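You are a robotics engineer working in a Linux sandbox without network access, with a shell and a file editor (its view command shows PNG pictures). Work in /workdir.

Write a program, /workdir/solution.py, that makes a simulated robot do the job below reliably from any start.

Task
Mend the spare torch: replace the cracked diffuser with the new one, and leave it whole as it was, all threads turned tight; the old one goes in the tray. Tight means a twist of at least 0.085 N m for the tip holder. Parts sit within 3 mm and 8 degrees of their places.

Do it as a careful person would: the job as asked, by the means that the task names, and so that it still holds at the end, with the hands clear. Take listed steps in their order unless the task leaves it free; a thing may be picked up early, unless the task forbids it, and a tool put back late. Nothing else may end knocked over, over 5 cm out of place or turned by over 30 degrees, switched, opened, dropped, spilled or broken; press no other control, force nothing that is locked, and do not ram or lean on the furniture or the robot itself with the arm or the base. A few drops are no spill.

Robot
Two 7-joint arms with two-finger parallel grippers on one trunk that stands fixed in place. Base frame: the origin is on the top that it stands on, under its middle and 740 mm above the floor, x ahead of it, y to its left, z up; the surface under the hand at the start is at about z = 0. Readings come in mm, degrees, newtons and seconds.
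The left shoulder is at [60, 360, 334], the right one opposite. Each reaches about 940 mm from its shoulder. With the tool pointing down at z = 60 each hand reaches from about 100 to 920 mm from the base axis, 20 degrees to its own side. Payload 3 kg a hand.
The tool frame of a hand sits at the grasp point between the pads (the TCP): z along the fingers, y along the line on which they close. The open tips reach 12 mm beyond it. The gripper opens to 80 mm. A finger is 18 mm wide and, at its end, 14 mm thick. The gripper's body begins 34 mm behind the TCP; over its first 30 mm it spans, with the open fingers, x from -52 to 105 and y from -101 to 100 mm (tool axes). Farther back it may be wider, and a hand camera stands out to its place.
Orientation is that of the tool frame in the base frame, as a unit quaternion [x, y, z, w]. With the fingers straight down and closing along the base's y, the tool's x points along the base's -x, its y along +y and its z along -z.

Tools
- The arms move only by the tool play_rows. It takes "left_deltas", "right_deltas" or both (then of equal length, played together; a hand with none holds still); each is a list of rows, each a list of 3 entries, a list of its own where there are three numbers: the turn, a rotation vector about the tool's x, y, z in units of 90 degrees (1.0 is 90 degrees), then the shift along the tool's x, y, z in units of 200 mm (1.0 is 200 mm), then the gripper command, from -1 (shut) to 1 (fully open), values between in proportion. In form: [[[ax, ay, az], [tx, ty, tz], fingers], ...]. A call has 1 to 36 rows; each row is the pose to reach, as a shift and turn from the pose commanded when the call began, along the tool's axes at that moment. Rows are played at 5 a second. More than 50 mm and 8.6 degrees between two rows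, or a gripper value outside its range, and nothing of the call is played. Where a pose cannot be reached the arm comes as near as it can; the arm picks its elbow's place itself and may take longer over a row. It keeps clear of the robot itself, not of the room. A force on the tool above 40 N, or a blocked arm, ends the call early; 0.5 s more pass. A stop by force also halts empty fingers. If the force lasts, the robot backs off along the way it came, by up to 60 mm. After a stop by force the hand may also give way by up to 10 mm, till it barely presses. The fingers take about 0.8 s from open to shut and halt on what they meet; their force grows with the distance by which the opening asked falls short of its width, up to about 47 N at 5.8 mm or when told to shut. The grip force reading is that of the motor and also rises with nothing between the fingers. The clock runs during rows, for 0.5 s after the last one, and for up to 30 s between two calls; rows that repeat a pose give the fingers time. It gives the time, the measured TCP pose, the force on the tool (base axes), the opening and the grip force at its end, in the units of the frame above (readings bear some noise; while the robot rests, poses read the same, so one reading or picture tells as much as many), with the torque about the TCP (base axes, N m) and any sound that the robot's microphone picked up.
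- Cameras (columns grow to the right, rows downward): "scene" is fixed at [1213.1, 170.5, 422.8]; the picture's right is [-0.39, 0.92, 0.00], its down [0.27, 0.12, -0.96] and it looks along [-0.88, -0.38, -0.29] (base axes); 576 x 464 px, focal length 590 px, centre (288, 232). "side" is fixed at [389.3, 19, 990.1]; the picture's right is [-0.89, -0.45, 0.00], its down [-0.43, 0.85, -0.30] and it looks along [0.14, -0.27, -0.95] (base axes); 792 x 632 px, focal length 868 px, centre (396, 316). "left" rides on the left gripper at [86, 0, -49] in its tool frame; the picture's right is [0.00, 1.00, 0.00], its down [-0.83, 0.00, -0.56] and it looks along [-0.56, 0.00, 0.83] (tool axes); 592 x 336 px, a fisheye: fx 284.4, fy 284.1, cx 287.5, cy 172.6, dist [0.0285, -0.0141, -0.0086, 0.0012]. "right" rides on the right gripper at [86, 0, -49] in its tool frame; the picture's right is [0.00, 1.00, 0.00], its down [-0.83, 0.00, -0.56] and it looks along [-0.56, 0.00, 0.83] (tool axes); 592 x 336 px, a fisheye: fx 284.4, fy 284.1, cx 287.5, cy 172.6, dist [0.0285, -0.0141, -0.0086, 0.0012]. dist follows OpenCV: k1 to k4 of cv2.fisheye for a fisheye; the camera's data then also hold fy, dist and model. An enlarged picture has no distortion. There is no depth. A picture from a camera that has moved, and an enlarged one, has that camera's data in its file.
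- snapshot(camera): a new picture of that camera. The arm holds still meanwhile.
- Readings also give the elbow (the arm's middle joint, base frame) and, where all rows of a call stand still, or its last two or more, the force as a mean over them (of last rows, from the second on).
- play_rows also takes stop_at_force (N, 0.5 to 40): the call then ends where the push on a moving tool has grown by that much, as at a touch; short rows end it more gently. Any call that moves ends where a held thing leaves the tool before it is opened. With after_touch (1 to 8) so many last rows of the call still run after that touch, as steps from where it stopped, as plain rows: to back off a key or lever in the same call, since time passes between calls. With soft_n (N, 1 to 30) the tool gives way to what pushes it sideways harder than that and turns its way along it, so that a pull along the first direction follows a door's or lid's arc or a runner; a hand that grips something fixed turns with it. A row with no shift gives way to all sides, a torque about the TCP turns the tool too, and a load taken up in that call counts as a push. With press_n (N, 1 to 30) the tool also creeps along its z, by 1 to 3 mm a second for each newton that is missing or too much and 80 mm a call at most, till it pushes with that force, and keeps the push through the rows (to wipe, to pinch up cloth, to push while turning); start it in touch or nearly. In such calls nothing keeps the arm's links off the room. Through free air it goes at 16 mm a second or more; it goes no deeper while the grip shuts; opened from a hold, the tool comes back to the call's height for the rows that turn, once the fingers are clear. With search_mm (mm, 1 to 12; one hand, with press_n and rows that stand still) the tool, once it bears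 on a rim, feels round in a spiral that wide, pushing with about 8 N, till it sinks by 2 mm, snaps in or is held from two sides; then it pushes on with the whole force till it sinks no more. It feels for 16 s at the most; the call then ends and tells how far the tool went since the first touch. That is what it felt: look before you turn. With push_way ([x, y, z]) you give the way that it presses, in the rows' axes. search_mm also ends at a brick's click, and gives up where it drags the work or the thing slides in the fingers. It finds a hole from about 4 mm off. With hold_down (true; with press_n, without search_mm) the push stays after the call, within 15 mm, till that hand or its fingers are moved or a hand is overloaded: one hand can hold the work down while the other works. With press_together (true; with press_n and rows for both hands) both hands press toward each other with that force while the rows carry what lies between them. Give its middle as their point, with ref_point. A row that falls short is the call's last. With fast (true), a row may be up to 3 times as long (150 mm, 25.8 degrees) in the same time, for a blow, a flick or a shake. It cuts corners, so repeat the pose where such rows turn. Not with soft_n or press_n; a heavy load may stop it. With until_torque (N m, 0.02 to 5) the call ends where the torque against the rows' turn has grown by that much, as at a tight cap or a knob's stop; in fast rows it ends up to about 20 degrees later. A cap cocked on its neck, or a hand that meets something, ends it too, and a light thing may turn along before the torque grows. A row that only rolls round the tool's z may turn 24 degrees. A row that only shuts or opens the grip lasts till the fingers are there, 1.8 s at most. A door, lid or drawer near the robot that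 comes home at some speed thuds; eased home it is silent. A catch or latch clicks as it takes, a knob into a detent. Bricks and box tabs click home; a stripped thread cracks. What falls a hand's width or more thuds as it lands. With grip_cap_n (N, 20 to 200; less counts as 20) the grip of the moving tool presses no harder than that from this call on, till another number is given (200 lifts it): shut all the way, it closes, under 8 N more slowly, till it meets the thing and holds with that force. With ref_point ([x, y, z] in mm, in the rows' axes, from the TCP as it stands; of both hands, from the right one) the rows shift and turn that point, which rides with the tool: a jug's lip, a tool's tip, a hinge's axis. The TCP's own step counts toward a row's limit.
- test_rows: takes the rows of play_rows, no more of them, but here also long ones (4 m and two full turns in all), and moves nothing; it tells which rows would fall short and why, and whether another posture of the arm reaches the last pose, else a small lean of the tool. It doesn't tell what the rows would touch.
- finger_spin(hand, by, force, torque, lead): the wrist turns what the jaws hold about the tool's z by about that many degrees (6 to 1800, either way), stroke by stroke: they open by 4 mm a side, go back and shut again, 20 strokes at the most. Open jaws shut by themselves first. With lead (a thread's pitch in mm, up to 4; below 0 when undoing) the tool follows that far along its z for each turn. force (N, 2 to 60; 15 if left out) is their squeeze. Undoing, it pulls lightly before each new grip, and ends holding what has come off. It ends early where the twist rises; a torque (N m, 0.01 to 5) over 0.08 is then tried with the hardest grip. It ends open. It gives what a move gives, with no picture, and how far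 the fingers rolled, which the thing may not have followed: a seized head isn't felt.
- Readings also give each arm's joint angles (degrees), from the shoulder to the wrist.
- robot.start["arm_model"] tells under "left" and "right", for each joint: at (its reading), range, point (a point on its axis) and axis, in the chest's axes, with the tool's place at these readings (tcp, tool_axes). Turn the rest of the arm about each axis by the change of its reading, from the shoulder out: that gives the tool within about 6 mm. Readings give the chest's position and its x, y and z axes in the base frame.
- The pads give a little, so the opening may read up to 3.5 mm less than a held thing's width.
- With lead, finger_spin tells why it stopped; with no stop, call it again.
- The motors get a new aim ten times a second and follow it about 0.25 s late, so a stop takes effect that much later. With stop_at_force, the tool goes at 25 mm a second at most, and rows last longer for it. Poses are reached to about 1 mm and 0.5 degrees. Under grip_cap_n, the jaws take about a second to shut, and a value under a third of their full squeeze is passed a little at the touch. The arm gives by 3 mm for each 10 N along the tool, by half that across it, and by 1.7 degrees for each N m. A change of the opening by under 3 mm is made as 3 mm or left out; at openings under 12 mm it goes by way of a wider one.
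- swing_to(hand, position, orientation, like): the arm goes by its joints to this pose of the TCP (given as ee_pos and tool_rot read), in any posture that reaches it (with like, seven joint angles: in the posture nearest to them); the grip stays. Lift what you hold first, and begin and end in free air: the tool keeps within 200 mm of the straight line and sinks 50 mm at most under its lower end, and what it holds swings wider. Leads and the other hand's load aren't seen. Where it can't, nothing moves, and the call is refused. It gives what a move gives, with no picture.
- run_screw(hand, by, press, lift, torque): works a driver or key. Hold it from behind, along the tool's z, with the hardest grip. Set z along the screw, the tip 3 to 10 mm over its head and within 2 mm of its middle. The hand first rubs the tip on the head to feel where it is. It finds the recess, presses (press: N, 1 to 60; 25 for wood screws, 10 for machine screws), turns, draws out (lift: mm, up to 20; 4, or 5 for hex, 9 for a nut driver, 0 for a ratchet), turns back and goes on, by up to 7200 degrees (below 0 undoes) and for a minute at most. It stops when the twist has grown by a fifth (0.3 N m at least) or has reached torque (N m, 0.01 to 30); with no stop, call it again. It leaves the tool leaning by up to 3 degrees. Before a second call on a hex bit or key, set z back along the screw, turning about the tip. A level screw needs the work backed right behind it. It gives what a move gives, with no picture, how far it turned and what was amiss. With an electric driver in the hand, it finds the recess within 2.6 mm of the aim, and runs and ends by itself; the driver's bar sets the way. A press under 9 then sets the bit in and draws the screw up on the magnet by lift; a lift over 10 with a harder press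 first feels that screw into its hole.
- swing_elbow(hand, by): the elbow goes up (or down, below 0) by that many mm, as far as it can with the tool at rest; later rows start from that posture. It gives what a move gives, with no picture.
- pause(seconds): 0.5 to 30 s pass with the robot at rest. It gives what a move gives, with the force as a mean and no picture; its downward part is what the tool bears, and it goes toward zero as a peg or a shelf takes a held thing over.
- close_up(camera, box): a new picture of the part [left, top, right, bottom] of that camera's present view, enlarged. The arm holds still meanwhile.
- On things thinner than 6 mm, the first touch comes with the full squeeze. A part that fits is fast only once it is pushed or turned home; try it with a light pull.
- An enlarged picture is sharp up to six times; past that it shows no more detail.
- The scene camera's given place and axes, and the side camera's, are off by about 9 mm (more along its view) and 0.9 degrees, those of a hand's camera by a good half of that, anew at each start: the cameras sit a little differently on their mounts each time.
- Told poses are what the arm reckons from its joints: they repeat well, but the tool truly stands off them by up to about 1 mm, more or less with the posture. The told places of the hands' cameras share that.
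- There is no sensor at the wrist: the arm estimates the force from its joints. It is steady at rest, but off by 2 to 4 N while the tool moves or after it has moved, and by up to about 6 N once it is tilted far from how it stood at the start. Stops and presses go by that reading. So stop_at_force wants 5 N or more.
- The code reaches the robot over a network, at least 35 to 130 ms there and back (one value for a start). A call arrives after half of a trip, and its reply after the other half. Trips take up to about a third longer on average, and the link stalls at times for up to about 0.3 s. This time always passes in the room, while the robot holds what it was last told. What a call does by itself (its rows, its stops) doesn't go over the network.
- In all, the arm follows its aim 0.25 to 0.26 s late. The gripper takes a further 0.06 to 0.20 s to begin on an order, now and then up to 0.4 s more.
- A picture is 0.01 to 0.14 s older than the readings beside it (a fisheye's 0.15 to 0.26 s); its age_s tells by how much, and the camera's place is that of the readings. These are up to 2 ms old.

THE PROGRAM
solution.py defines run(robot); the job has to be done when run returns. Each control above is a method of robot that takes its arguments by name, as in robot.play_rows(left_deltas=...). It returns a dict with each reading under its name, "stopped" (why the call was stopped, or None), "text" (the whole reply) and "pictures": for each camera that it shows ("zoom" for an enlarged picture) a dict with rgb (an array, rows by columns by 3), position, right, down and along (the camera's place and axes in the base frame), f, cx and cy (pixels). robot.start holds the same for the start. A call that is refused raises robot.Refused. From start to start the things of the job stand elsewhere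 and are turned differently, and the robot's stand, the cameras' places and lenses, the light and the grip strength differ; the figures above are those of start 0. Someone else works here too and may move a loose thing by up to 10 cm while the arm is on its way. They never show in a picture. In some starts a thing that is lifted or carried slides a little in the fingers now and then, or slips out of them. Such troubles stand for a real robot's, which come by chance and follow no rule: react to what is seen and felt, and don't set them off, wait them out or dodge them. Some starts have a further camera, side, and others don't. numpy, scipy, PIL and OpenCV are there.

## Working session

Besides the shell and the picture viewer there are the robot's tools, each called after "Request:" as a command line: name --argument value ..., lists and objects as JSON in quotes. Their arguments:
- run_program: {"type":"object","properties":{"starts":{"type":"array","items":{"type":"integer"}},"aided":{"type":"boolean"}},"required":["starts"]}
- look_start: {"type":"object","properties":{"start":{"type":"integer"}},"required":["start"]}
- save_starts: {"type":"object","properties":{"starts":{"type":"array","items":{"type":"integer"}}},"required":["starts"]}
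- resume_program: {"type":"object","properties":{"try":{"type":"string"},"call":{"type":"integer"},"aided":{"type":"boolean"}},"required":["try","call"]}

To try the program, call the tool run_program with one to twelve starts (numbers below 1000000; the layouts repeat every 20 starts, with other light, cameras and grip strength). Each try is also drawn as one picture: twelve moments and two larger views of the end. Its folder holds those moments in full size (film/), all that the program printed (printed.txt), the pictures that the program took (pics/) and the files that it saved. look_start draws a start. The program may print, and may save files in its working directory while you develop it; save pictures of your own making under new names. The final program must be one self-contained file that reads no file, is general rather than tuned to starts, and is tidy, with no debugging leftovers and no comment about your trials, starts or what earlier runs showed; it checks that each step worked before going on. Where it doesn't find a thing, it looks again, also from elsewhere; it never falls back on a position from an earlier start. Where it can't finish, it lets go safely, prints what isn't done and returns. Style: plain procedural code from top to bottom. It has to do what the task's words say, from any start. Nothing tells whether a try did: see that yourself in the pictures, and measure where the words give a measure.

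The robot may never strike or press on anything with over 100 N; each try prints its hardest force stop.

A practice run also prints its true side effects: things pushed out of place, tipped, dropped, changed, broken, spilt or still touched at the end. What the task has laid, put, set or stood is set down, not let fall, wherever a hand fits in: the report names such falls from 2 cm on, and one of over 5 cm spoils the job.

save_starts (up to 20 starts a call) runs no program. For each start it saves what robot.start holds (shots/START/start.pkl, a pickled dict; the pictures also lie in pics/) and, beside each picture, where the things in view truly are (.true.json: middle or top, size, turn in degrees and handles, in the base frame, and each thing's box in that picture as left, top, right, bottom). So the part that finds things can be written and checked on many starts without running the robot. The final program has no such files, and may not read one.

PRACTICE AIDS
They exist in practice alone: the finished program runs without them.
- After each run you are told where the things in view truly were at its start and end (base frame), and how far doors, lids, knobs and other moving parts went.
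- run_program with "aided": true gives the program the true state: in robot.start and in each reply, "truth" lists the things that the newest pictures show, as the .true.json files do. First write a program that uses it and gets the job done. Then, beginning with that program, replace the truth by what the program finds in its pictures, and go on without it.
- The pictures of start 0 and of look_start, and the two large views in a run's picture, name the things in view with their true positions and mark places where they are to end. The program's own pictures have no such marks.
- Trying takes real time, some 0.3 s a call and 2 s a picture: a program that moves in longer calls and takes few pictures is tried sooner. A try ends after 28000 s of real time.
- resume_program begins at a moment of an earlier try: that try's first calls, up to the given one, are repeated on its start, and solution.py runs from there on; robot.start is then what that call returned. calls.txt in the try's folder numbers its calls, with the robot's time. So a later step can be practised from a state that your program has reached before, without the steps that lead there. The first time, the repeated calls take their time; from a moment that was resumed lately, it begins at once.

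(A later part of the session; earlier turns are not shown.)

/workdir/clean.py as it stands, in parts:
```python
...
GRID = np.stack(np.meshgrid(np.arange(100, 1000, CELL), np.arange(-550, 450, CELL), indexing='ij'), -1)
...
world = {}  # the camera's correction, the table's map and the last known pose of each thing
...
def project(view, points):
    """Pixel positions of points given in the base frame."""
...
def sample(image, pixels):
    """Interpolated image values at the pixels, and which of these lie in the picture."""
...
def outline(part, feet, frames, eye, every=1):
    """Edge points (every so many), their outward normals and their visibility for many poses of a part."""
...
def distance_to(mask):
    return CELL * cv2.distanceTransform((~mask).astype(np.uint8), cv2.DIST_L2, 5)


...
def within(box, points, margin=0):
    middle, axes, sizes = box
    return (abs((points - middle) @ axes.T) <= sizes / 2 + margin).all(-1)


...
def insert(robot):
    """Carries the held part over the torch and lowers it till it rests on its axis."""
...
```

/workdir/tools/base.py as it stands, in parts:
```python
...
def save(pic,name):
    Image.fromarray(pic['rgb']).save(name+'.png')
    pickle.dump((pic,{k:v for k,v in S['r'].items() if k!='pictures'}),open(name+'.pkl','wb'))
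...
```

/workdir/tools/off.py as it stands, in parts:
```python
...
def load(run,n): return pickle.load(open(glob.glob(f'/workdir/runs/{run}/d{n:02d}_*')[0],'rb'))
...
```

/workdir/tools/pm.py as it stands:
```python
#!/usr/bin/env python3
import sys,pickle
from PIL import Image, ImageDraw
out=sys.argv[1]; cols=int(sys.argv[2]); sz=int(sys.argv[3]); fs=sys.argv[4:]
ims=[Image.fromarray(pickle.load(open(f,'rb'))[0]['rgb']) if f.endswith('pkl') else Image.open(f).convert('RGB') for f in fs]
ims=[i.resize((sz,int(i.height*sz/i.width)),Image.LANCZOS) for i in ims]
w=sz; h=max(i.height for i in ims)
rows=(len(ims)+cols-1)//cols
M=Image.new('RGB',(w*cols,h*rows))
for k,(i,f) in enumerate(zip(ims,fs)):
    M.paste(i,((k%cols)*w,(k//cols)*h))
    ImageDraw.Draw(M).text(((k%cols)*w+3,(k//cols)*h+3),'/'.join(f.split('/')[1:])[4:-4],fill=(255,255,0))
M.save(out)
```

```bash
cd /workdir; ls shots | wc -l; ls shots/39 shots/39/pics; df -h /workdir | tail -1
```

```text
40
shots/39:
pics
start.pkl

shots/39/pics:
000_left.json
000_left.png
000_left.true.json
000_right.json
000_right.png
000_right.true.json
000_scene.json
000_scene.png
000_scene.true.json
000_side.json
000_side.png
000_side.true.json
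/dev/vda        252G   12G   70G  15% /
```

Request:
save_starts --starts '[1019,1020,1021,1022,1023,1024,1025,1026,1027,1028,1029,1030,1031,1032,1033,1034,1035,1036,1037,1038]'

```text
shots/1019: start.pkl, pics/000_scene.true.json, pics/000_right.true.json, pics/000_left.true.json, pics/000_side.true.json
shots/1020: start.pkl, pics/000_scene.true.json, pics/000_right.true.json, pics/000_left.true.json, pics/000_side.true.json
shots/1021: start.pkl, pics/000_scene.true.json, pics/000_right.true.json, pics/000_left.true.json, pics/000_side.true.json
shots/1022: start.pkl, pics/000_scene.true.json, pics/000_right.true.json, pics/000_left.true.json, pics/000_side.true.json
shots/1023: start.pkl, pics/000_scene.true.json, pics/000_right.true.json, pics/000_left.true.json, pics/000_side.true.json
shots/1024: start.pkl, pics/000_scene.true.json, pics/000_right.true.json, pics/000_left.true.json, pics/000_side.true.json
shots/1025: start.pkl, pics/000_scene.true.json, pics/000_right.true.json, pics/000_left.true.json, pics/000_side.true.json
shots/1026: start.pkl, pics/000_scene.true.json, pics/000_right.true.json, pics/000_left.true.json, pics/000_side.true.json
shots/1027: start.pkl, pics/000_scene.true.json, pics/000_right.true.json, pics/000_left.true.json, pics/000_side.true.json
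shots/1028: start.pkl, pics/000_scene.true.json, pics/000_right.true.json, pics/000_left.true.json, pics/000_side.true.json
shots/1029: start.pkl, pics/000_scene.true.json, pics/000_right.true.json, pics/000_left.true.json, pics/000_side.true.json
shots/1030: start.pkl, pics/000_scene.true.json, pics/000_right.true.json, pics/000_left.true.json, pics/000_side.true.json
shots/1031: start.pkl, pics/000_scene.true.json, pics/000_right.true.json, pics/000_left.true.json, pics/000_side.true.json
shots/1032: start.pkl, pics/000_scene.true.json, pics/000_right.true.json, pics/000_left.true.json, pics/000_side.true.json
shots/1033: start.pkl, pics/000_scene.true.json, pics/000_right.true.json, pics/000_left.true.json, pics/000_side.true.json
shots/1034: start.pkl, pics/000_scene.true.json, pics/000_right.true.json, pics/000_left.true.json, pics/000_side.true.json
shots/1035: start.pkl, pics/000_scene.true.json, pics/000_right.true.json, pics/000_left.true.json, pics/000_side.true.json
shots/1036: start.pkl, pics/000_scene.true.json, pics/000_right.true.json, pics/000_left.true.json, pics/000_side.true.json
shots/1037: start.pkl, pics/000_scene.true.json, pics/000_right.true.json, pics/000_left.true.json, pics/000_side.true.json
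shots/1038: start.pkl, pics/000_scene.true.json, pics/000_right.true.json, pics/000_left.true.json, pics/000_side.true.json
```

Request:
save_starts --starts '[1039,1040,1041,1042,1043,1044,1045,1046,1047,1048,1049,1050,1051,1052,1053,1054,1055,1056,1057,1058]'

```text
shots/1039: start.pkl, pics/000_scene.true.json, pics/000_right.true.json, pics/000_left.true.json, pics/000_side.true.json
shots/1040: start.pkl, pics/000_scene.true.json, pics/000_right.true.json, pics/000_left.true.json, pics/000_side.true.json
shots/1041: start.pkl, pics/000_scene.true.json, pics/000_right.true.json, pics/000_left.true.json, pics/000_side.true.json
shots/1042: start.pkl, pics/000_scene.true.json, pics/000_right.true.json, pics/000_left.true.json, pics/000_side.true.json
shots/1043: start.pkl, pics/000_scene.true.json, pics/000_right.true.json, pics/000_left.true.json, pics/000_side.true.json
shots/1044: start.pkl, pics/000_scene.true.json, pics/000_right.true.json, pics/000_left.true.json, pics/000_side.true.json
shots/1045: start.pkl, pics/000_scene.true.json, pics/000_right.true.json, pics/000_left.true.json, pics/000_side.true.json
shots/1046: start.pkl, pics/000_scene.true.json, pics/000_right.true.json, pics/000_left.true.json, pics/000_side.true.json
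shots/1047: start.pkl, pics/000_scene.true.json, pics/000_right.true.json, pics/000_left.true.json, pics/000_side.true.json
shots/1048: start.pkl, pics/000_scene.true.json, pics/000_right.true.json, pics/000_left.true.json, pics/000_side.true.json
shots/1049: start.pkl, pics/000_scene.true.json, pics/000_right.true.json, pics/000_left.true.json, pics/000_side.true.json
shots/1050: start.pkl, pics/000_scene.true.json, pics/000_right.true.json, pics/000_left.true.json, pics/000_side.true.json
shots/1051: start.pkl, pics/000_scene.true.json, pics/000_right.true.json, pics/000_left.true.json, pics/000_side.true.json
shots/1052: start.pkl, pics/000_scene.true.json, pics/000_right.true.json, pics/000_left.true.json, pics/000_side.true.json
shots/1053: start.pkl, pics/000_scene.true.json, pics/000_right.true.json, pics/000_left.true.json, pics/000_side.true.json
shots/1054: start.pkl, pics/000_scene.true.json, pics/000_right.true.json, pics/000_left.true.json, pics/000_side.true.json
shots/1055: start.pkl, pics/000_scene.true.json, pics/000_right.true.json, pics/000_left.true.json, pics/000_side.true.json
shots/1056: start.pkl, pics/000_scene.true.json, pics/000_right.true.json, pics/000_left.true.json, pics/000_side.true.json
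shots/1057: start.pkl, pics/000_scene.true.json, pics/000_right.true.json, pics/000_left.true.json, pics/000_side.true.json
shots/1058: start.pkl, pics/000_scene.true.json, pics/000_right.true.json, pics/000_left.true.json, pics/000_side.true.json
```

Request:
save_starts --starts '[1059,1060,1061,1062,1063,1064,1065,1066,1067,1068,1069,1070,1071,1072,1073,1074,1075,1076,1077,1078]'

```text
shots/1059: start.pkl, pics/000_scene.true.json, pics/000_right.true.json, pics/000_left.true.json, pics/000_side.true.json
shots/1060: start.pkl, pics/000_scene.true.json, pics/000_right.true.json, pics/000_left.true.json, pics/000_side.true.json
shots/1061: start.pkl, pics/000_scene.true.json, pics/000_right.true.json, pics/000_left.true.json, pics/000_side.true.json
shots/1062: start.pkl, pics/000_scene.true.json, pics/000_right.true.json, pics/000_left.true.json, pics/000_side.true.json
shots/1063: start.pkl, pics/000_scene.true.json, pics/000_right.true.json, pics/000_left.true.json, pics/000_side.true.json
shots/1064: start.pkl, pics/000_scene.true.json, pics/000_right.true.json, pics/000_left.true.json, pics/000_side.true.json
shots/1065: start.pkl, pics/000_scene.true.json, pics/000_right.true.json, pics/000_left.true.json, pics/000_side.true.json
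shots/1066: start.pkl, pics/000_scene.true.json, pics/000_right.true.json, pics/000_left.true.json, pics/000_side.true.json
shots/1067: start.pkl, pics/000_scene.true.json, pics/000_right.true.json, pics/000_left.true.json, pics/000_side.true.json
shots/1068: start.pkl, pics/000_scene.true.json, pics/000_right.true.json, pics/000_left.true.json, pics/000_side.true.json
shots/1069: start.pkl, pics/000_scene.true.json, pics/000_right.true.json, pics/000_left.true.json, pics/000_side.true.json
shots/1070: start.pkl, pics/000_scene.true.json, pics/000_right.true.json, pics/000_left.true.json, pics/000_side.true.json
shots/1071: start.pkl, pics/000_scene.true.json, pics/000_right.true.json, pics/000_left.true.json, pics/000_side.true.json
shots/1072: start.pkl, pics/000_scene.true.json, pics/000_right.true.json, pics/000_left.true.json, pics/000_side.true.json
shots/1073: start.pkl, pics/000_scene.true.json, pics/000_right.true.json, pics/000_left.true.json, pics/000_side.true.json
shots/1074: start.pkl, pics/000_scene.true.json, pics/000_right.true.json, pics/000_left.true.json, pics/000_side.true.json
shots/1075: start.pkl, pics/000_scene.true.json, pics/000_right.true.json, pics/000_left.true.json, pics/000_side.true.json
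shots/1076: start.pkl, pics/000_scene.true.json, pics/000_right.true.json, pics/000_left.true.json, pics/000_side.true.json
shots/1077: start.pkl, pics/000_scene.true.json, pics/000_right.true.json, pics/000_left.true.json, pics/000_side.true.json
shots/1078: start.pkl, pics/000_scene.true.json, pics/000_right.true.json, pics/000_left.true.json, pics/000_side.true.json
```

Request:
save_starts --starts '[1079,1080,1081,1082,1083,1084,1085,1086,1087,1088,1089,1090,1091,1092,1093,1094,1095,1096,1097,1098]'

```text
shots/1079: start.pkl, pics/000_scene.true.json, pics/000_right.true.json, pics/000_left.true.json, pics/000_side.true.json
shots/1080: start.pkl, pics/000_scene.true.json, pics/000_right.true.json, pics/000_left.true.json, pics/000_side.true.json
shots/1081: start.pkl, pics/000_scene.true.json, pics/000_right.true.json, pics/000_left.true.json, pics/000_side.true.json
shots/1082: start.pkl, pics/000_scene.true.json, pics/000_right.true.json, pics/000_left.true.json, pics/000_side.true.json
shots/1083: start.pkl, pics/000_scene.true.json, pics/000_right.true.json, pics/000_left.true.json, pics/000_side.true.json
shots/1084: start.pkl, pics/000_scene.true.json, pics/000_right.true.json, pics/000_left.true.json, pics/000_side.true.json
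shots/1085: start.pkl, pics/000_scene.true.json, pics/000_right.true.json, pics/000_left.true.json, pics/000_side.true.json
shots/1086: start.pkl, pics/000_scene.true.json, pics/000_right.true.json, pics/000_left.true.json, pics/000_side.true.json
shots/1087: start.pkl, pics/000_scene.true.json, pics/000_right.true.json, pics/000_left.true.json, pics/000_side.true.json
shots/1088: start.pkl, pics/000_scene.true.json, pics/000_right.true.json, pics/000_left.true.json, pics/000_side.true.json
shots/1089: start.pkl, pics/000_scene.true.json, pics/000_right.true.json, pics/000_left.true.json, pics/000_side.true.json
shots/1090: start.pkl, pics/000_scene.true.json, pics/000_right.true.json, pics/000_left.true.json, pics/000_side.true.json
shots/1091: start.pkl, pics/000_scene.true.json, pics/000_right.true.json, pics/000_left.true.json, pics/000_side.true.json
shots/1092: start.pkl, pics/000_scene.true.json, pics/000_right.true.json, pics/000_left.true.json, pics/000_side.true.json
shots/1093: start.pkl, pics/000_scene.true.json, pics/000_right.true.json, pics/000_left.true.json, pics/000_side.true.json
shots/1094: start.pkl, pics/000_scene.true.json, pics/000_right.true.json, pics/000_left.true.json, pics/000_side.true.json
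shots/1095: start.pkl, pics/000_scene.true.json, pics/000_right.true.json, pics/000_left.true.json, pics/000_side.true.json
shots/1096: start.pkl, pics/000_scene.true.json, pics/000_right.true.json, pics/000_left.true.json, pics/000_side.true.json
shots/1097: start.pkl, pics/000_scene.true.json, pics/000_right.true.json, pics/000_left.true.json, pics/000_side.true.json
shots/1098: start.pkl, pics/000_scene.true.json, pics/000_right.true.json, pics/000_left.true.json, pics/000_side.true.json
```

Request:
save_starts --starts '[1099,1100,1101,1102,1103,1104,1105,1106,1107,1108,1109,1110,1111,1112,1113,1114,1115,1116,1117,1118]'

```text
shots/1099: start.pkl, pics/000_scene.true.json, pics/000_right.true.json, pics/000_left.true.json, pics/000_side.true.json
shots/1100: start.pkl, pics/000_scene.true.json, pics/000_right.true.json, pics/000_left.true.json, pics/000_side.true.json
shots/1101: start.pkl, pics/000_scene.true.json, pics/000_right.true.json, pics/000_left.true.json, pics/000_side.true.json
shots/1102: start.pkl, pics/000_scene.true.json, pics/000_right.true.json, pics/000_left.true.json, pics/000_side.true.json
shots/1103: start.pkl, pics/000_scene.true.json, pics/000_right.true.json, pics/000_left.true.json, pics/000_side.true.json
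shots/1104: start.pkl, pics/000_scene.true.json, pics/000_right.true.json, pics/000_left.true.json, pics/000_side.true.json
shots/1105: start.pkl, pics/000_scene.true.json, pics/000_right.true.json, pics/000_left.true.json, pics/000_side.true.json
shots/1106: start.pkl, pics/000_scene.true.json, pics/000_right.true.json, pics/000_left.true.json, pics/000_side.true.json
shots/1107: start.pkl, pics/000_scene.true.json, pics/000_right.true.json, pics/000_left.true.json, pics/000_side.true.json
shots/1108: start.pkl, pics/000_scene.true.json, pics/000_right.true.json, pics/000_left.true.json, pics/000_side.true.json
shots/1109: start.pkl, pics/000_scene.true.json, pics/000_right.true.json, pics/000_left.true.json, pics/000_side.true.json
shots/1110: start.pkl, pics/000_scene.true.json, pics/000_right.true.json, pics/000_left.true.json, pics/000_side.true.json
shots/1111: start.pkl, pics/000_scene.true.json, pics/000_right.true.json, pics/000_left.true.json, pics/000_side.true.json
shots/1112: start.pkl, pics/000_scene.true.json, pics/000_right.true.json, pics/000_left.true.json, pics/000_side.true.json
shots/1113: start.pkl, pics/000_scene.true.json, pics/000_right.true.json, pics/000_left.true.json, pics/000_side.true.json
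shots/1114: start.pkl, pics/000_scene.true.json, pics/000_right.true.json, pics/000_left.true.json, pics/000_side.true.json
shots/1115: start.pkl, pics/000_scene.true.json, pics/000_right.true.json, pics/000_left.true.json, pics/000_side.true.json
shots/1116: start.pkl, pics/000_scene.true.json, pics/000_right.true.json, pics/000_left.true.json, pics/000_side.true.json
shots/1117: start.pkl, pics/000_scene.true.json, pics/000_right.true.json, pics/000_left.true.json, pics/000_side.true.json
shots/1118: start.pkl, pics/000_scene.true.json, pics/000_right.true.json, pics/000_left.true.json, pics/000_side.true.json
```

Request:
save_starts --starts '[1119,1120,1121,1122,1123,1124,1125,1126,1127,1128,1129,1130,1131,1132,1133,1134,1135,1136,1137,1138]'

```text
shots/1119: start.pkl, pics/000_scene.true.json, pics/000_right.true.json, pics/000_left.true.json, pics/000_side.true.json
shots/1120: start.pkl, pics/000_scene.true.json, pics/000_right.true.json, pics/000_left.true.json, pics/000_side.true.json
shots/1121: start.pkl, pics/000_scene.true.json, pics/000_right.true.json, pics/000_left.true.json, pics/000_side.true.json
shots/1122: start.pkl, pics/000_scene.true.json, pics/000_right.true.json, pics/000_left.true.json, pics/000_side.true.json
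shots/1123: start.pkl, pics/000_scene.true.json, pics/000_right.true.json, pics/000_left.true.json, pics/000_side.true.json
shots/1124: start.pkl, pics/000_scene.true.json, pics/000_right.true.json, pics/000_left.true.json, pics/000_side.true.json
shots/1125: start.pkl, pics/000_scene.true.json, pics/000_right.true.json, pics/000_left.true.json, pics/000_side.true.json
shots/1126: start.pkl, pics/000_scene.true.json, pics/000_right.true.json, pics/000_left.true.json, pics/000_side.true.json
shots/1127: start.pkl, pics/000_scene.true.json, pics/000_right.true.json, pics/000_left.true.json, pics/000_side.true.json
shots/1128: start.pkl, pics/000_scene.true.json, pics/000_right.true.json, pics/000_left.true.json, pics/000_side.true.json
shots/1129: start.pkl, pics/000_scene.true.json, pics/000_right.true.json, pics/000_left.true.json, pics/000_side.true.json
shots/1130: start.pkl, pics/000_scene.true.json, pics/000_right.true.json, pics/000_left.true.json, pics/000_side.true.json
shots/1131: start.pkl, pics/000_scene.true.json, pics/000_right.true.json, pics/000_left.true.json, pics/000_side.true.json
shots/1132: start.pkl, pics/000_scene.true.json, pics/000_right.true.json, pics/000_left.true.json, pics/000_side.true.json
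shots/1133: start.pkl, pics/000_scene.true.json, pics/000_right.true.json, pics/000_left.true.json, pics/000_side.true.json
shots/1134: start.pkl, pics/000_scene.true.json, pics/000_right.true.json, pics/000_left.true.json, pics/000_side.true.json
shots/1135: start.pkl, pics/000_scene.true.json, pics/000_right.true.json, pics/000_left.true.json, pics/000_side.true.json
shots/1136: start.pkl, pics/000_scene.true.json, pics/000_right.true.json, pics/000_left.true.json, pics/000_side.true.json
shots/1137: start.pkl, pics/000_scene.true.json, pics/000_right.true.json, pics/000_left.true.json, pics/000_side.true.json
shots/1138: start.pkl, pics/000_scene.true.json, pics/000_right.true.json, pics/000_left.true.json, pics/000_side.true.json
```

```bash
cd /workdir; python tools/pm.py /tmp/a.png 4 420 shots/{39,1000,1001,1002,1003,1004,1005,1006,1007,1008,1009,1010,1011,1012,1013,1014}/pics/000_left.png; cat shots/39/pics/000_left.true.json | head -c 1500; cat shots/39/pics/000_left.json
```

```text
{"time_s": 0.0, "things": [{"name": "diffuser", "centre": [304.0, -95.0, 12.0], "size": [18.0, 18.0, 24.0], "yaw": -133.0, "tilt": 0, "foot_top_z": [0.0, 24.0], "box": [100, -99, 131, -73]}, {"name": "tip holder", "centre": [475.0, -40.0, 116.0], "size": [14.0, 16.0, 40.0], "yaw": -180.0, "tilt": 0, "foot_top_z": [96.0, 136.0], "box": [103, 5, 112, 14]}, {"name": "gas nozzle", "centre": [475.0, -40.0, 96.0], "size": [25.0, 25.0, 84.0], "yaw": -180.0, "tilt": 0, "foot_top_z": [54.0, 138.0], "box": [94, -10, 148, 24]}, {"name": "scrap tray", "top": [705.0, 10.0, 4.0], "size": [104.0, 79.0], "yaw": -180.0}, {"name": "leaflet", "centre": [569.0, -282.0, 133.0], "size": [420.0, 193.0, 265.0], "yaw": 178.0, "tilt": 0, "foot_top_z": [0.0, 265.0], "box": [-29, -94, 167, 287]}, {"name": "tray",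 "centre": [705.0, 10.0, 12.0], "size": [110.0, 85.0, 24.0], "yaw": -180.0, "tilt": 0, "foot_top_z": [0.0, 24.0], "box": [168, 103, 227, 167]}]}{"position": [496.9, 162.0, 437.8], "right": [-0.0012, 1.0, -0.0001], "down": [0.8271, 0.001, 0.5621], "along": [0.5621, 0.0006, -0.8271], "f": 284.4, "cx": 287.5, "cy": 172.6, "fy": 284.1, "dist": [0.0285, -0.0141, -0.0086, 0.0012], "model": "fisheye", "age_s": 0.245}
```

View /tmp/a.png

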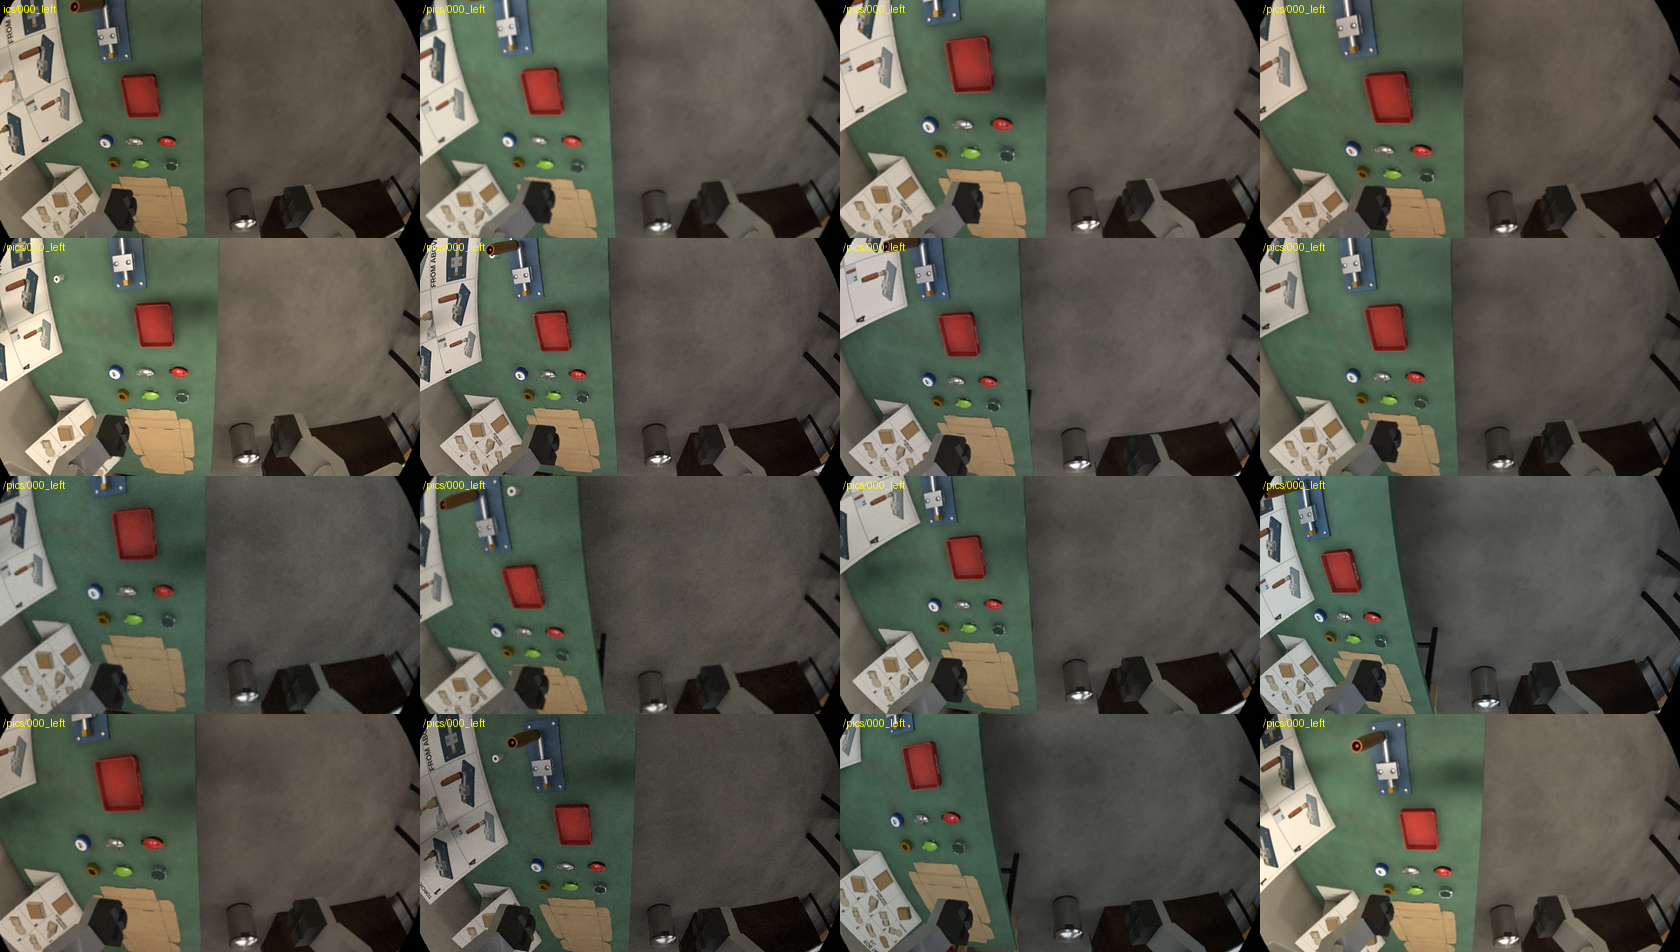

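```bash
cd /workdir; cat > tools/cast.py <<'E'
import sys,pickle,glob,json; sys.path.insert(0,'/workdir')
import clean as S, numpy as np, cv2
np.set_printoptions(precision=2,suppress=True,linewidth=200)
rows=[]
for d in sorted(glob.glob('shots/*'),key=lambda d:int(d[6:])):
    st=pickle.load(open(d+'/start.pkl','rb')); p=st['pictures']['left']
    T={t['name']:t for t in json.load(open(d+'/pics/000_side.true.json' if glob.glob(d+'/pics/000_side.true.json') else d+'/pics/000_scene.true.json'))['things']}
    if 'gas nozzle' not in T: continue
    v={'rgb':p['rgb'],'axes':np.array([p['right'],p['down'],p['along']]).T,'eye':np.array(p['position']),'focal':np.array([p['f'],p['fy']]),'centre':np.array([p['cx'],p['cy']]),'dist':p['dist']}
    L=np.log(cv2.GaussianBlur(p['rgb'].astype(np.float32),(0,0),0.8)+3)
    tx,ty=T['gas nozzle']['centre'][:2]
    def at(xs,ys,z):
        P=np.array([[tx+x,ty+y,z] for x in xs for y in ys],float); a,ins=S.sample(L,S.project(v,P)); return a[ins]
    r,g,b=np.moveaxis(L,-1,0)
    mat=np.median(L[(g-np.maximum(r,b)>0.08)&(g>3.5)],0)
    pl=at(range(-20,140,3),range(-36,37,3),10); pl=pl[(pl[:,2]-pl[:,0]>0.12)&(pl[:,2]-pl[:,1]>-0.05)]
    tr=at(range(200,260,3),range(30,70,3),4)
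    rows.append([int(d[6:]),*mat,*(np.median(pl,0) if len(pl)>60 else [np.nan]*3),*np.median(tr,0)])
R=np.array(rows); np.save('/tmp/R.npy',R)
def stat(n,x): x=x[~np.isnan(x)]; print(f'{n:14s} mean {x.mean():.3f} sd {x.std():.3f} min {x.min():.3f} max {x.max():.3f}')
m=R[:,1:4]
for name,c in (('mat',m),('plate',R[:,4:7]),('tray',R[:,7:10])):
    for tag,x in (('',c),(' norm',c-m+m.mean(0))):
        if name=='mat' and tag: continue
        stat(name+tag+' r-g',x[:,0]-x[:,1]); stat(name+tag+' b-g',x[:,2]-x[:,1]); stat(name+tag+' b-r',x[:,2]-x[:,0]); stat(name+tag+' g',x[:,1])
print(len(R),m.mean(0),np.exp(m.mean(0))-3); 
for key,x in (('warm',m[:,0]-m[:,2]),('cool',m[:,2]-m[:,0]),('green',2*m[:,1]-m[:,0]-m[:,2]),('pale',-2*m[:,1]+m[:,0]+m[:,2]),('bright',m[:,1]),('dark',-m[:,1])):
    i=np.argsort(-x)[:5]; print(key,R[i,0].astype(int),x[i])
print(R[R[:,0]==39])
E
python tools/cast.py
```

```text
mat r-g        mean -0.253 sd 0.029 min -0.366 max -0.178
mat b-g        mean -0.214 sd 0.026 min -0.283 max -0.138
mat b-r        mean 0.038 sd 0.050 min -0.102 max 0.193
mat g          mean 4.605 sd 0.101 min 4.281 max 4.937
plate r-g      mean -0.242 sd 0.032 min -0.359 max -0.174
plate b-g      mean 0.149 sd 0.025 min 0.085 max 0.224
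plate b-r      mean 0.391 sd 0.050 min 0.271 max 0.544
plate g        mean 4.451 sd 0.116 min 4.047 max 4.767
plate norm r-g mean -0.242 sd 0.011 min -0.272 max -0.217
plate norm b-g mean 0.148 sd 0.015 min 0.100 max 0.186
plate norm b-r mean 0.390 sd 0.022 min 0.328 max 0.444
plate norm g   mean 4.448 sd 0.058 min 4.302 max 4.591
tray r-g       mean 1.034 sd 0.036 min 0.905 max 1.139
tray b-g       mean -0.134 sd 0.029 min -0.220 max -0.050
tray b-r       mean -1.168 sd 0.059 min -1.351 max -0.997
tray g         mean 4.037 sd 0.120 min 3.695 max 4.405
tray norm r-g  mean 1.034 sd 0.023 min 0.968 max 1.096
tray norm b-g  mean -0.134 sd 0.008 min -0.156 max -0.111
tray norm b-r  mean -1.168 sd 0.027 min -1.237 max -1.096
tray norm g    mean 4.037 sd 0.049 min 3.874 max 4.132
160 [4.35 4.61 4.39] [74.69 97.01 77.73]
warm [1026 1079   39 1003 1137] [0.1  0.07 0.07 0.06 0.06]
cool [1023 1094 1060 1010 1134] [0.19 0.18 0.17 0.16 0.14]
green [1126 1023 1031    7 1033] [0.55 0.54 0.52 0.52 0.51]
pale [1111 1056 1132 1005 1080] [-0.41 -0.42 -0.42 -0.42 -0.43]
bright [1129 1030 1003 1119 1014] [4.94 4.86 4.8  4.8  4.77]
dark [1128 1012 1020   12 1115] [-4.28 -4.35 -4.38 -4.39 -4.39]
[[39.    4.32  4.54  4.26  4.06  4.25  4.35  5.01  3.91  3.71]]
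```

```bash
cd /workdir; cat > tools/cast2.py <<'E'
import sys,pickle,glob,os,collections; sys.path.insert(0,'/workdir')
import clean as S, numpy as np, cv2
np.set_printoptions(precision=2,suppress=True,linewidth=200)
REF=np.array([68.,89,71])
def gains(rgb):
    sm=cv2.GaussianBlur(rgb.astype(np.float32),(0,0),2); r,g,b=np.moveaxis(sm,-1,0)
    m=(g>1.07*np.maximum(r,b))&(g>30); return REF/np.median(sm[m],0),np.median(sm[m],0)
def logs(rgb,G): return np.log(cv2.GaussianBlur(rgb.astype(np.float32)*G.astype(np.float32),(0,0),0.8)+3)
data=collections.defaultdict(lambda:collections.defaultdict(list)); med=[]
runs={}
for d in sorted(glob.glob('runs/0*_start*')):
    if os.path.exists(d+'/f001_wide.pkl') and int(d[5:8])>=14: runs.setdefault(int(d.split('start')[1]),[]).append(d)
for s,ds in sorted(runs.items()):
  for d in ds[-2:]:
    v=pickle.load(open(d+'/f001_wide.pkl','rb')); G,m=gains(v['rgb']); med.append(m)
    if os.path.exists(d+'/world.pkl'):
        w=pickle.load(open(d+'/world.pkl','rb'))
        for f in sorted(glob.glob(d+'/f*_wide.pkl'))[:3]:
            v=pickle.load(open(f,'rb')); L=logs(v['rgb'],G)
            def at(mask,z):
                P=np.c_[S.GRID[mask],np.full(mask.sum(),z)]; a,ins=S.sample(L,S.project(v,P)); return a[ins]
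            if 'f001' in f: continue
            pl=at(S.within(w['plate'],S.GRID,-4),10); data['plate'][s].append(pl[(pl[:,2]-pl[:,0]>0.1)])
            data['tray'][s].append(at(S.within(w['tray'],S.GRID,-16),10))
            ma=at((S.distance_to(~w['free'])>14)&(np.linalg.norm(S.GRID-w['torch'],axis=-1)<250),0); data['mat'][s].append(ma[ma[:,1]-ma[:,2]>0.0])
    for f in sorted(glob.glob(d+'/f*.pkl')):
        if 'wide' in f or 'mouth' in f: continue
        part,views,pose,pivot,spans,freedom,r=pickle.load(open(f,'rb'))
        if r[1]<0.62: continue
        v=dict(views[0]); v['rgb']=cv2.imdecode(v['rgb'],1) if v['rgb'].ndim<3 else v['rgb']
        P,N,vis=S.outline(part,r[0][0][None],r[0][1][None],v['eye'])
        pts=(P-0.7*N)[0][vis[0]]
        a,ins=S.sample(logs(v['rgb'],G),S.project(v,pts)); data[part][s].append(a[ins])
pickle.dump({k:{s:np.vstack(x) for s,x in v.items()} for k,v in data.items()},open('/tmp/cols.pkl','wb'))
print(np.mean(med,0))
E
python tools/cast2.py; cat > /tmp/pl.py <<'E'
import pickle,numpy as np,cv2
D=pickle.load(open('/tmp/cols.pkl','rb')); ims=[]
for k,v in D.items():
    X=np.vstack(list(v.values())); r,g,b=X.T
    print(k,len(v),len(X))
    for n,x in (('r-g',r-g),('g-b',g-b),('b-r',b-r),('g',g)): print('   ',n,np.percentile(x,[1,5,25,50,75,95,99]).round(2))
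    H=np.histogram2d(g-b,r-g,bins=(300,400),range=((-0.5,1.3),(-0.6,1.4)))[0]; H=np.log1p(H); im=cv2.cvtColor((255*H/H.max()).astype(np.uint8),cv2.COLOR_GRAY2BGR)
    for t in np.arange(-0.4,1.4,0.2):
        x=int((t+0.6)*200); y=int((t+0.5)/1.8*300); c=(0,0,200) if abs(t)<0.01 else (60,60,0); im[:,x]=np.maximum(im[:,x],c); im[min(y,299)]=np.maximum(im[min(y,299)],c)
    cv2.putText(im,k,(300,20),0,0.6,(0,255,255)); ims.append(im)
while len(ims)%4: ims.append(0*im)
cv2.imwrite('/tmp/a.png',np.vstack([np.hstack(ims[i:i+4]) for i in range(0,len(ims),4)]))
E
python /tmp/pl.py
```

```text
[70.63 90.88 72.18]
plate 34 179480
    r-g [-0.32 -0.3  -0.25 -0.22 -0.19 -0.1  -0.07]
    g-b [-0.21 -0.19 -0.17 -0.16 -0.14 -0.06 -0.03]
    b-r [0.11 0.16 0.33 0.38 0.42 0.49 0.52]
    g [3.63 3.82 4.06 4.17 4.27 4.41 4.54]
tray 34 81756
    r-g [0.83 0.87 0.95 1.01 1.05 1.11 1.13]
    g-b [0.08 0.1  0.12 0.13 0.15 0.16 0.18]
    b-r [-1.29 -1.26 -1.19 -1.14 -1.07 -0.97 -0.93]
    g [3.7  3.78 3.89 3.95 4.01 4.07 4.11]
mat 34 2657708
    r-g [-0.3  -0.29 -0.27 -0.26 -0.24 -0.2   0.31]
    g-b [0.18 0.19 0.21 0.22 0.23 0.24 0.5 ]
    b-r [-0.91 -0.01  0.03  0.04  0.05  0.07  0.07]
    g [3.81 4.21 4.37 4.46 4.54 4.64 4.7 ]
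new 34 105594
    r-g [-0.15 -0.07 -0.    0.04  0.05  0.09  0.31]
    g-b [0.05 0.08 0.1  0.12 0.16 0.29 1.18]
    b-r [-1.49 -0.31 -0.18 -0.16 -0.13 -0.07 -0.04]
    g [2.21 2.89 4.17 4.44 4.68 4.92 5.09]
nozzle 34 145222
    r-g [-0.08 -0.02  0.14  0.3   0.54  0.61  0.95]
    g-b [0.07 0.15 0.39 0.48 0.68 0.85 1.03]
    b-r [-1.66 -1.37 -1.2  -0.79 -0.5  -0.31 -0.17]
    g [1.79 2.52 3.63 3.87 4.03 4.38 4.9 ]
holder 30 58484
    r-g [-0.12 -0.06  0.06  0.25  0.46  0.59  0.71]
    g-b [0.22 0.39 0.66 0.84 1.2  1.58 2.28]
    b-r [-2.77 -1.92 -1.37 -1.2  -0.95 -0.53 -0.29]
    g [2.23 2.86 3.51 3.8  4.05 4.32 4.86]
old 27 24418
    r-g [-0.07  0.06  0.16  0.19  0.21  0.31  0.49]
    g-b [-0.    0.11  0.19  0.23  0.27  0.5   1.15]
    b-r [-1.46 -0.82 -0.47 -0.42 -0.36 -0.2  -0.04]
    g [1.37 1.68 3.04 3.38 3.67 4.13 4.37]
```

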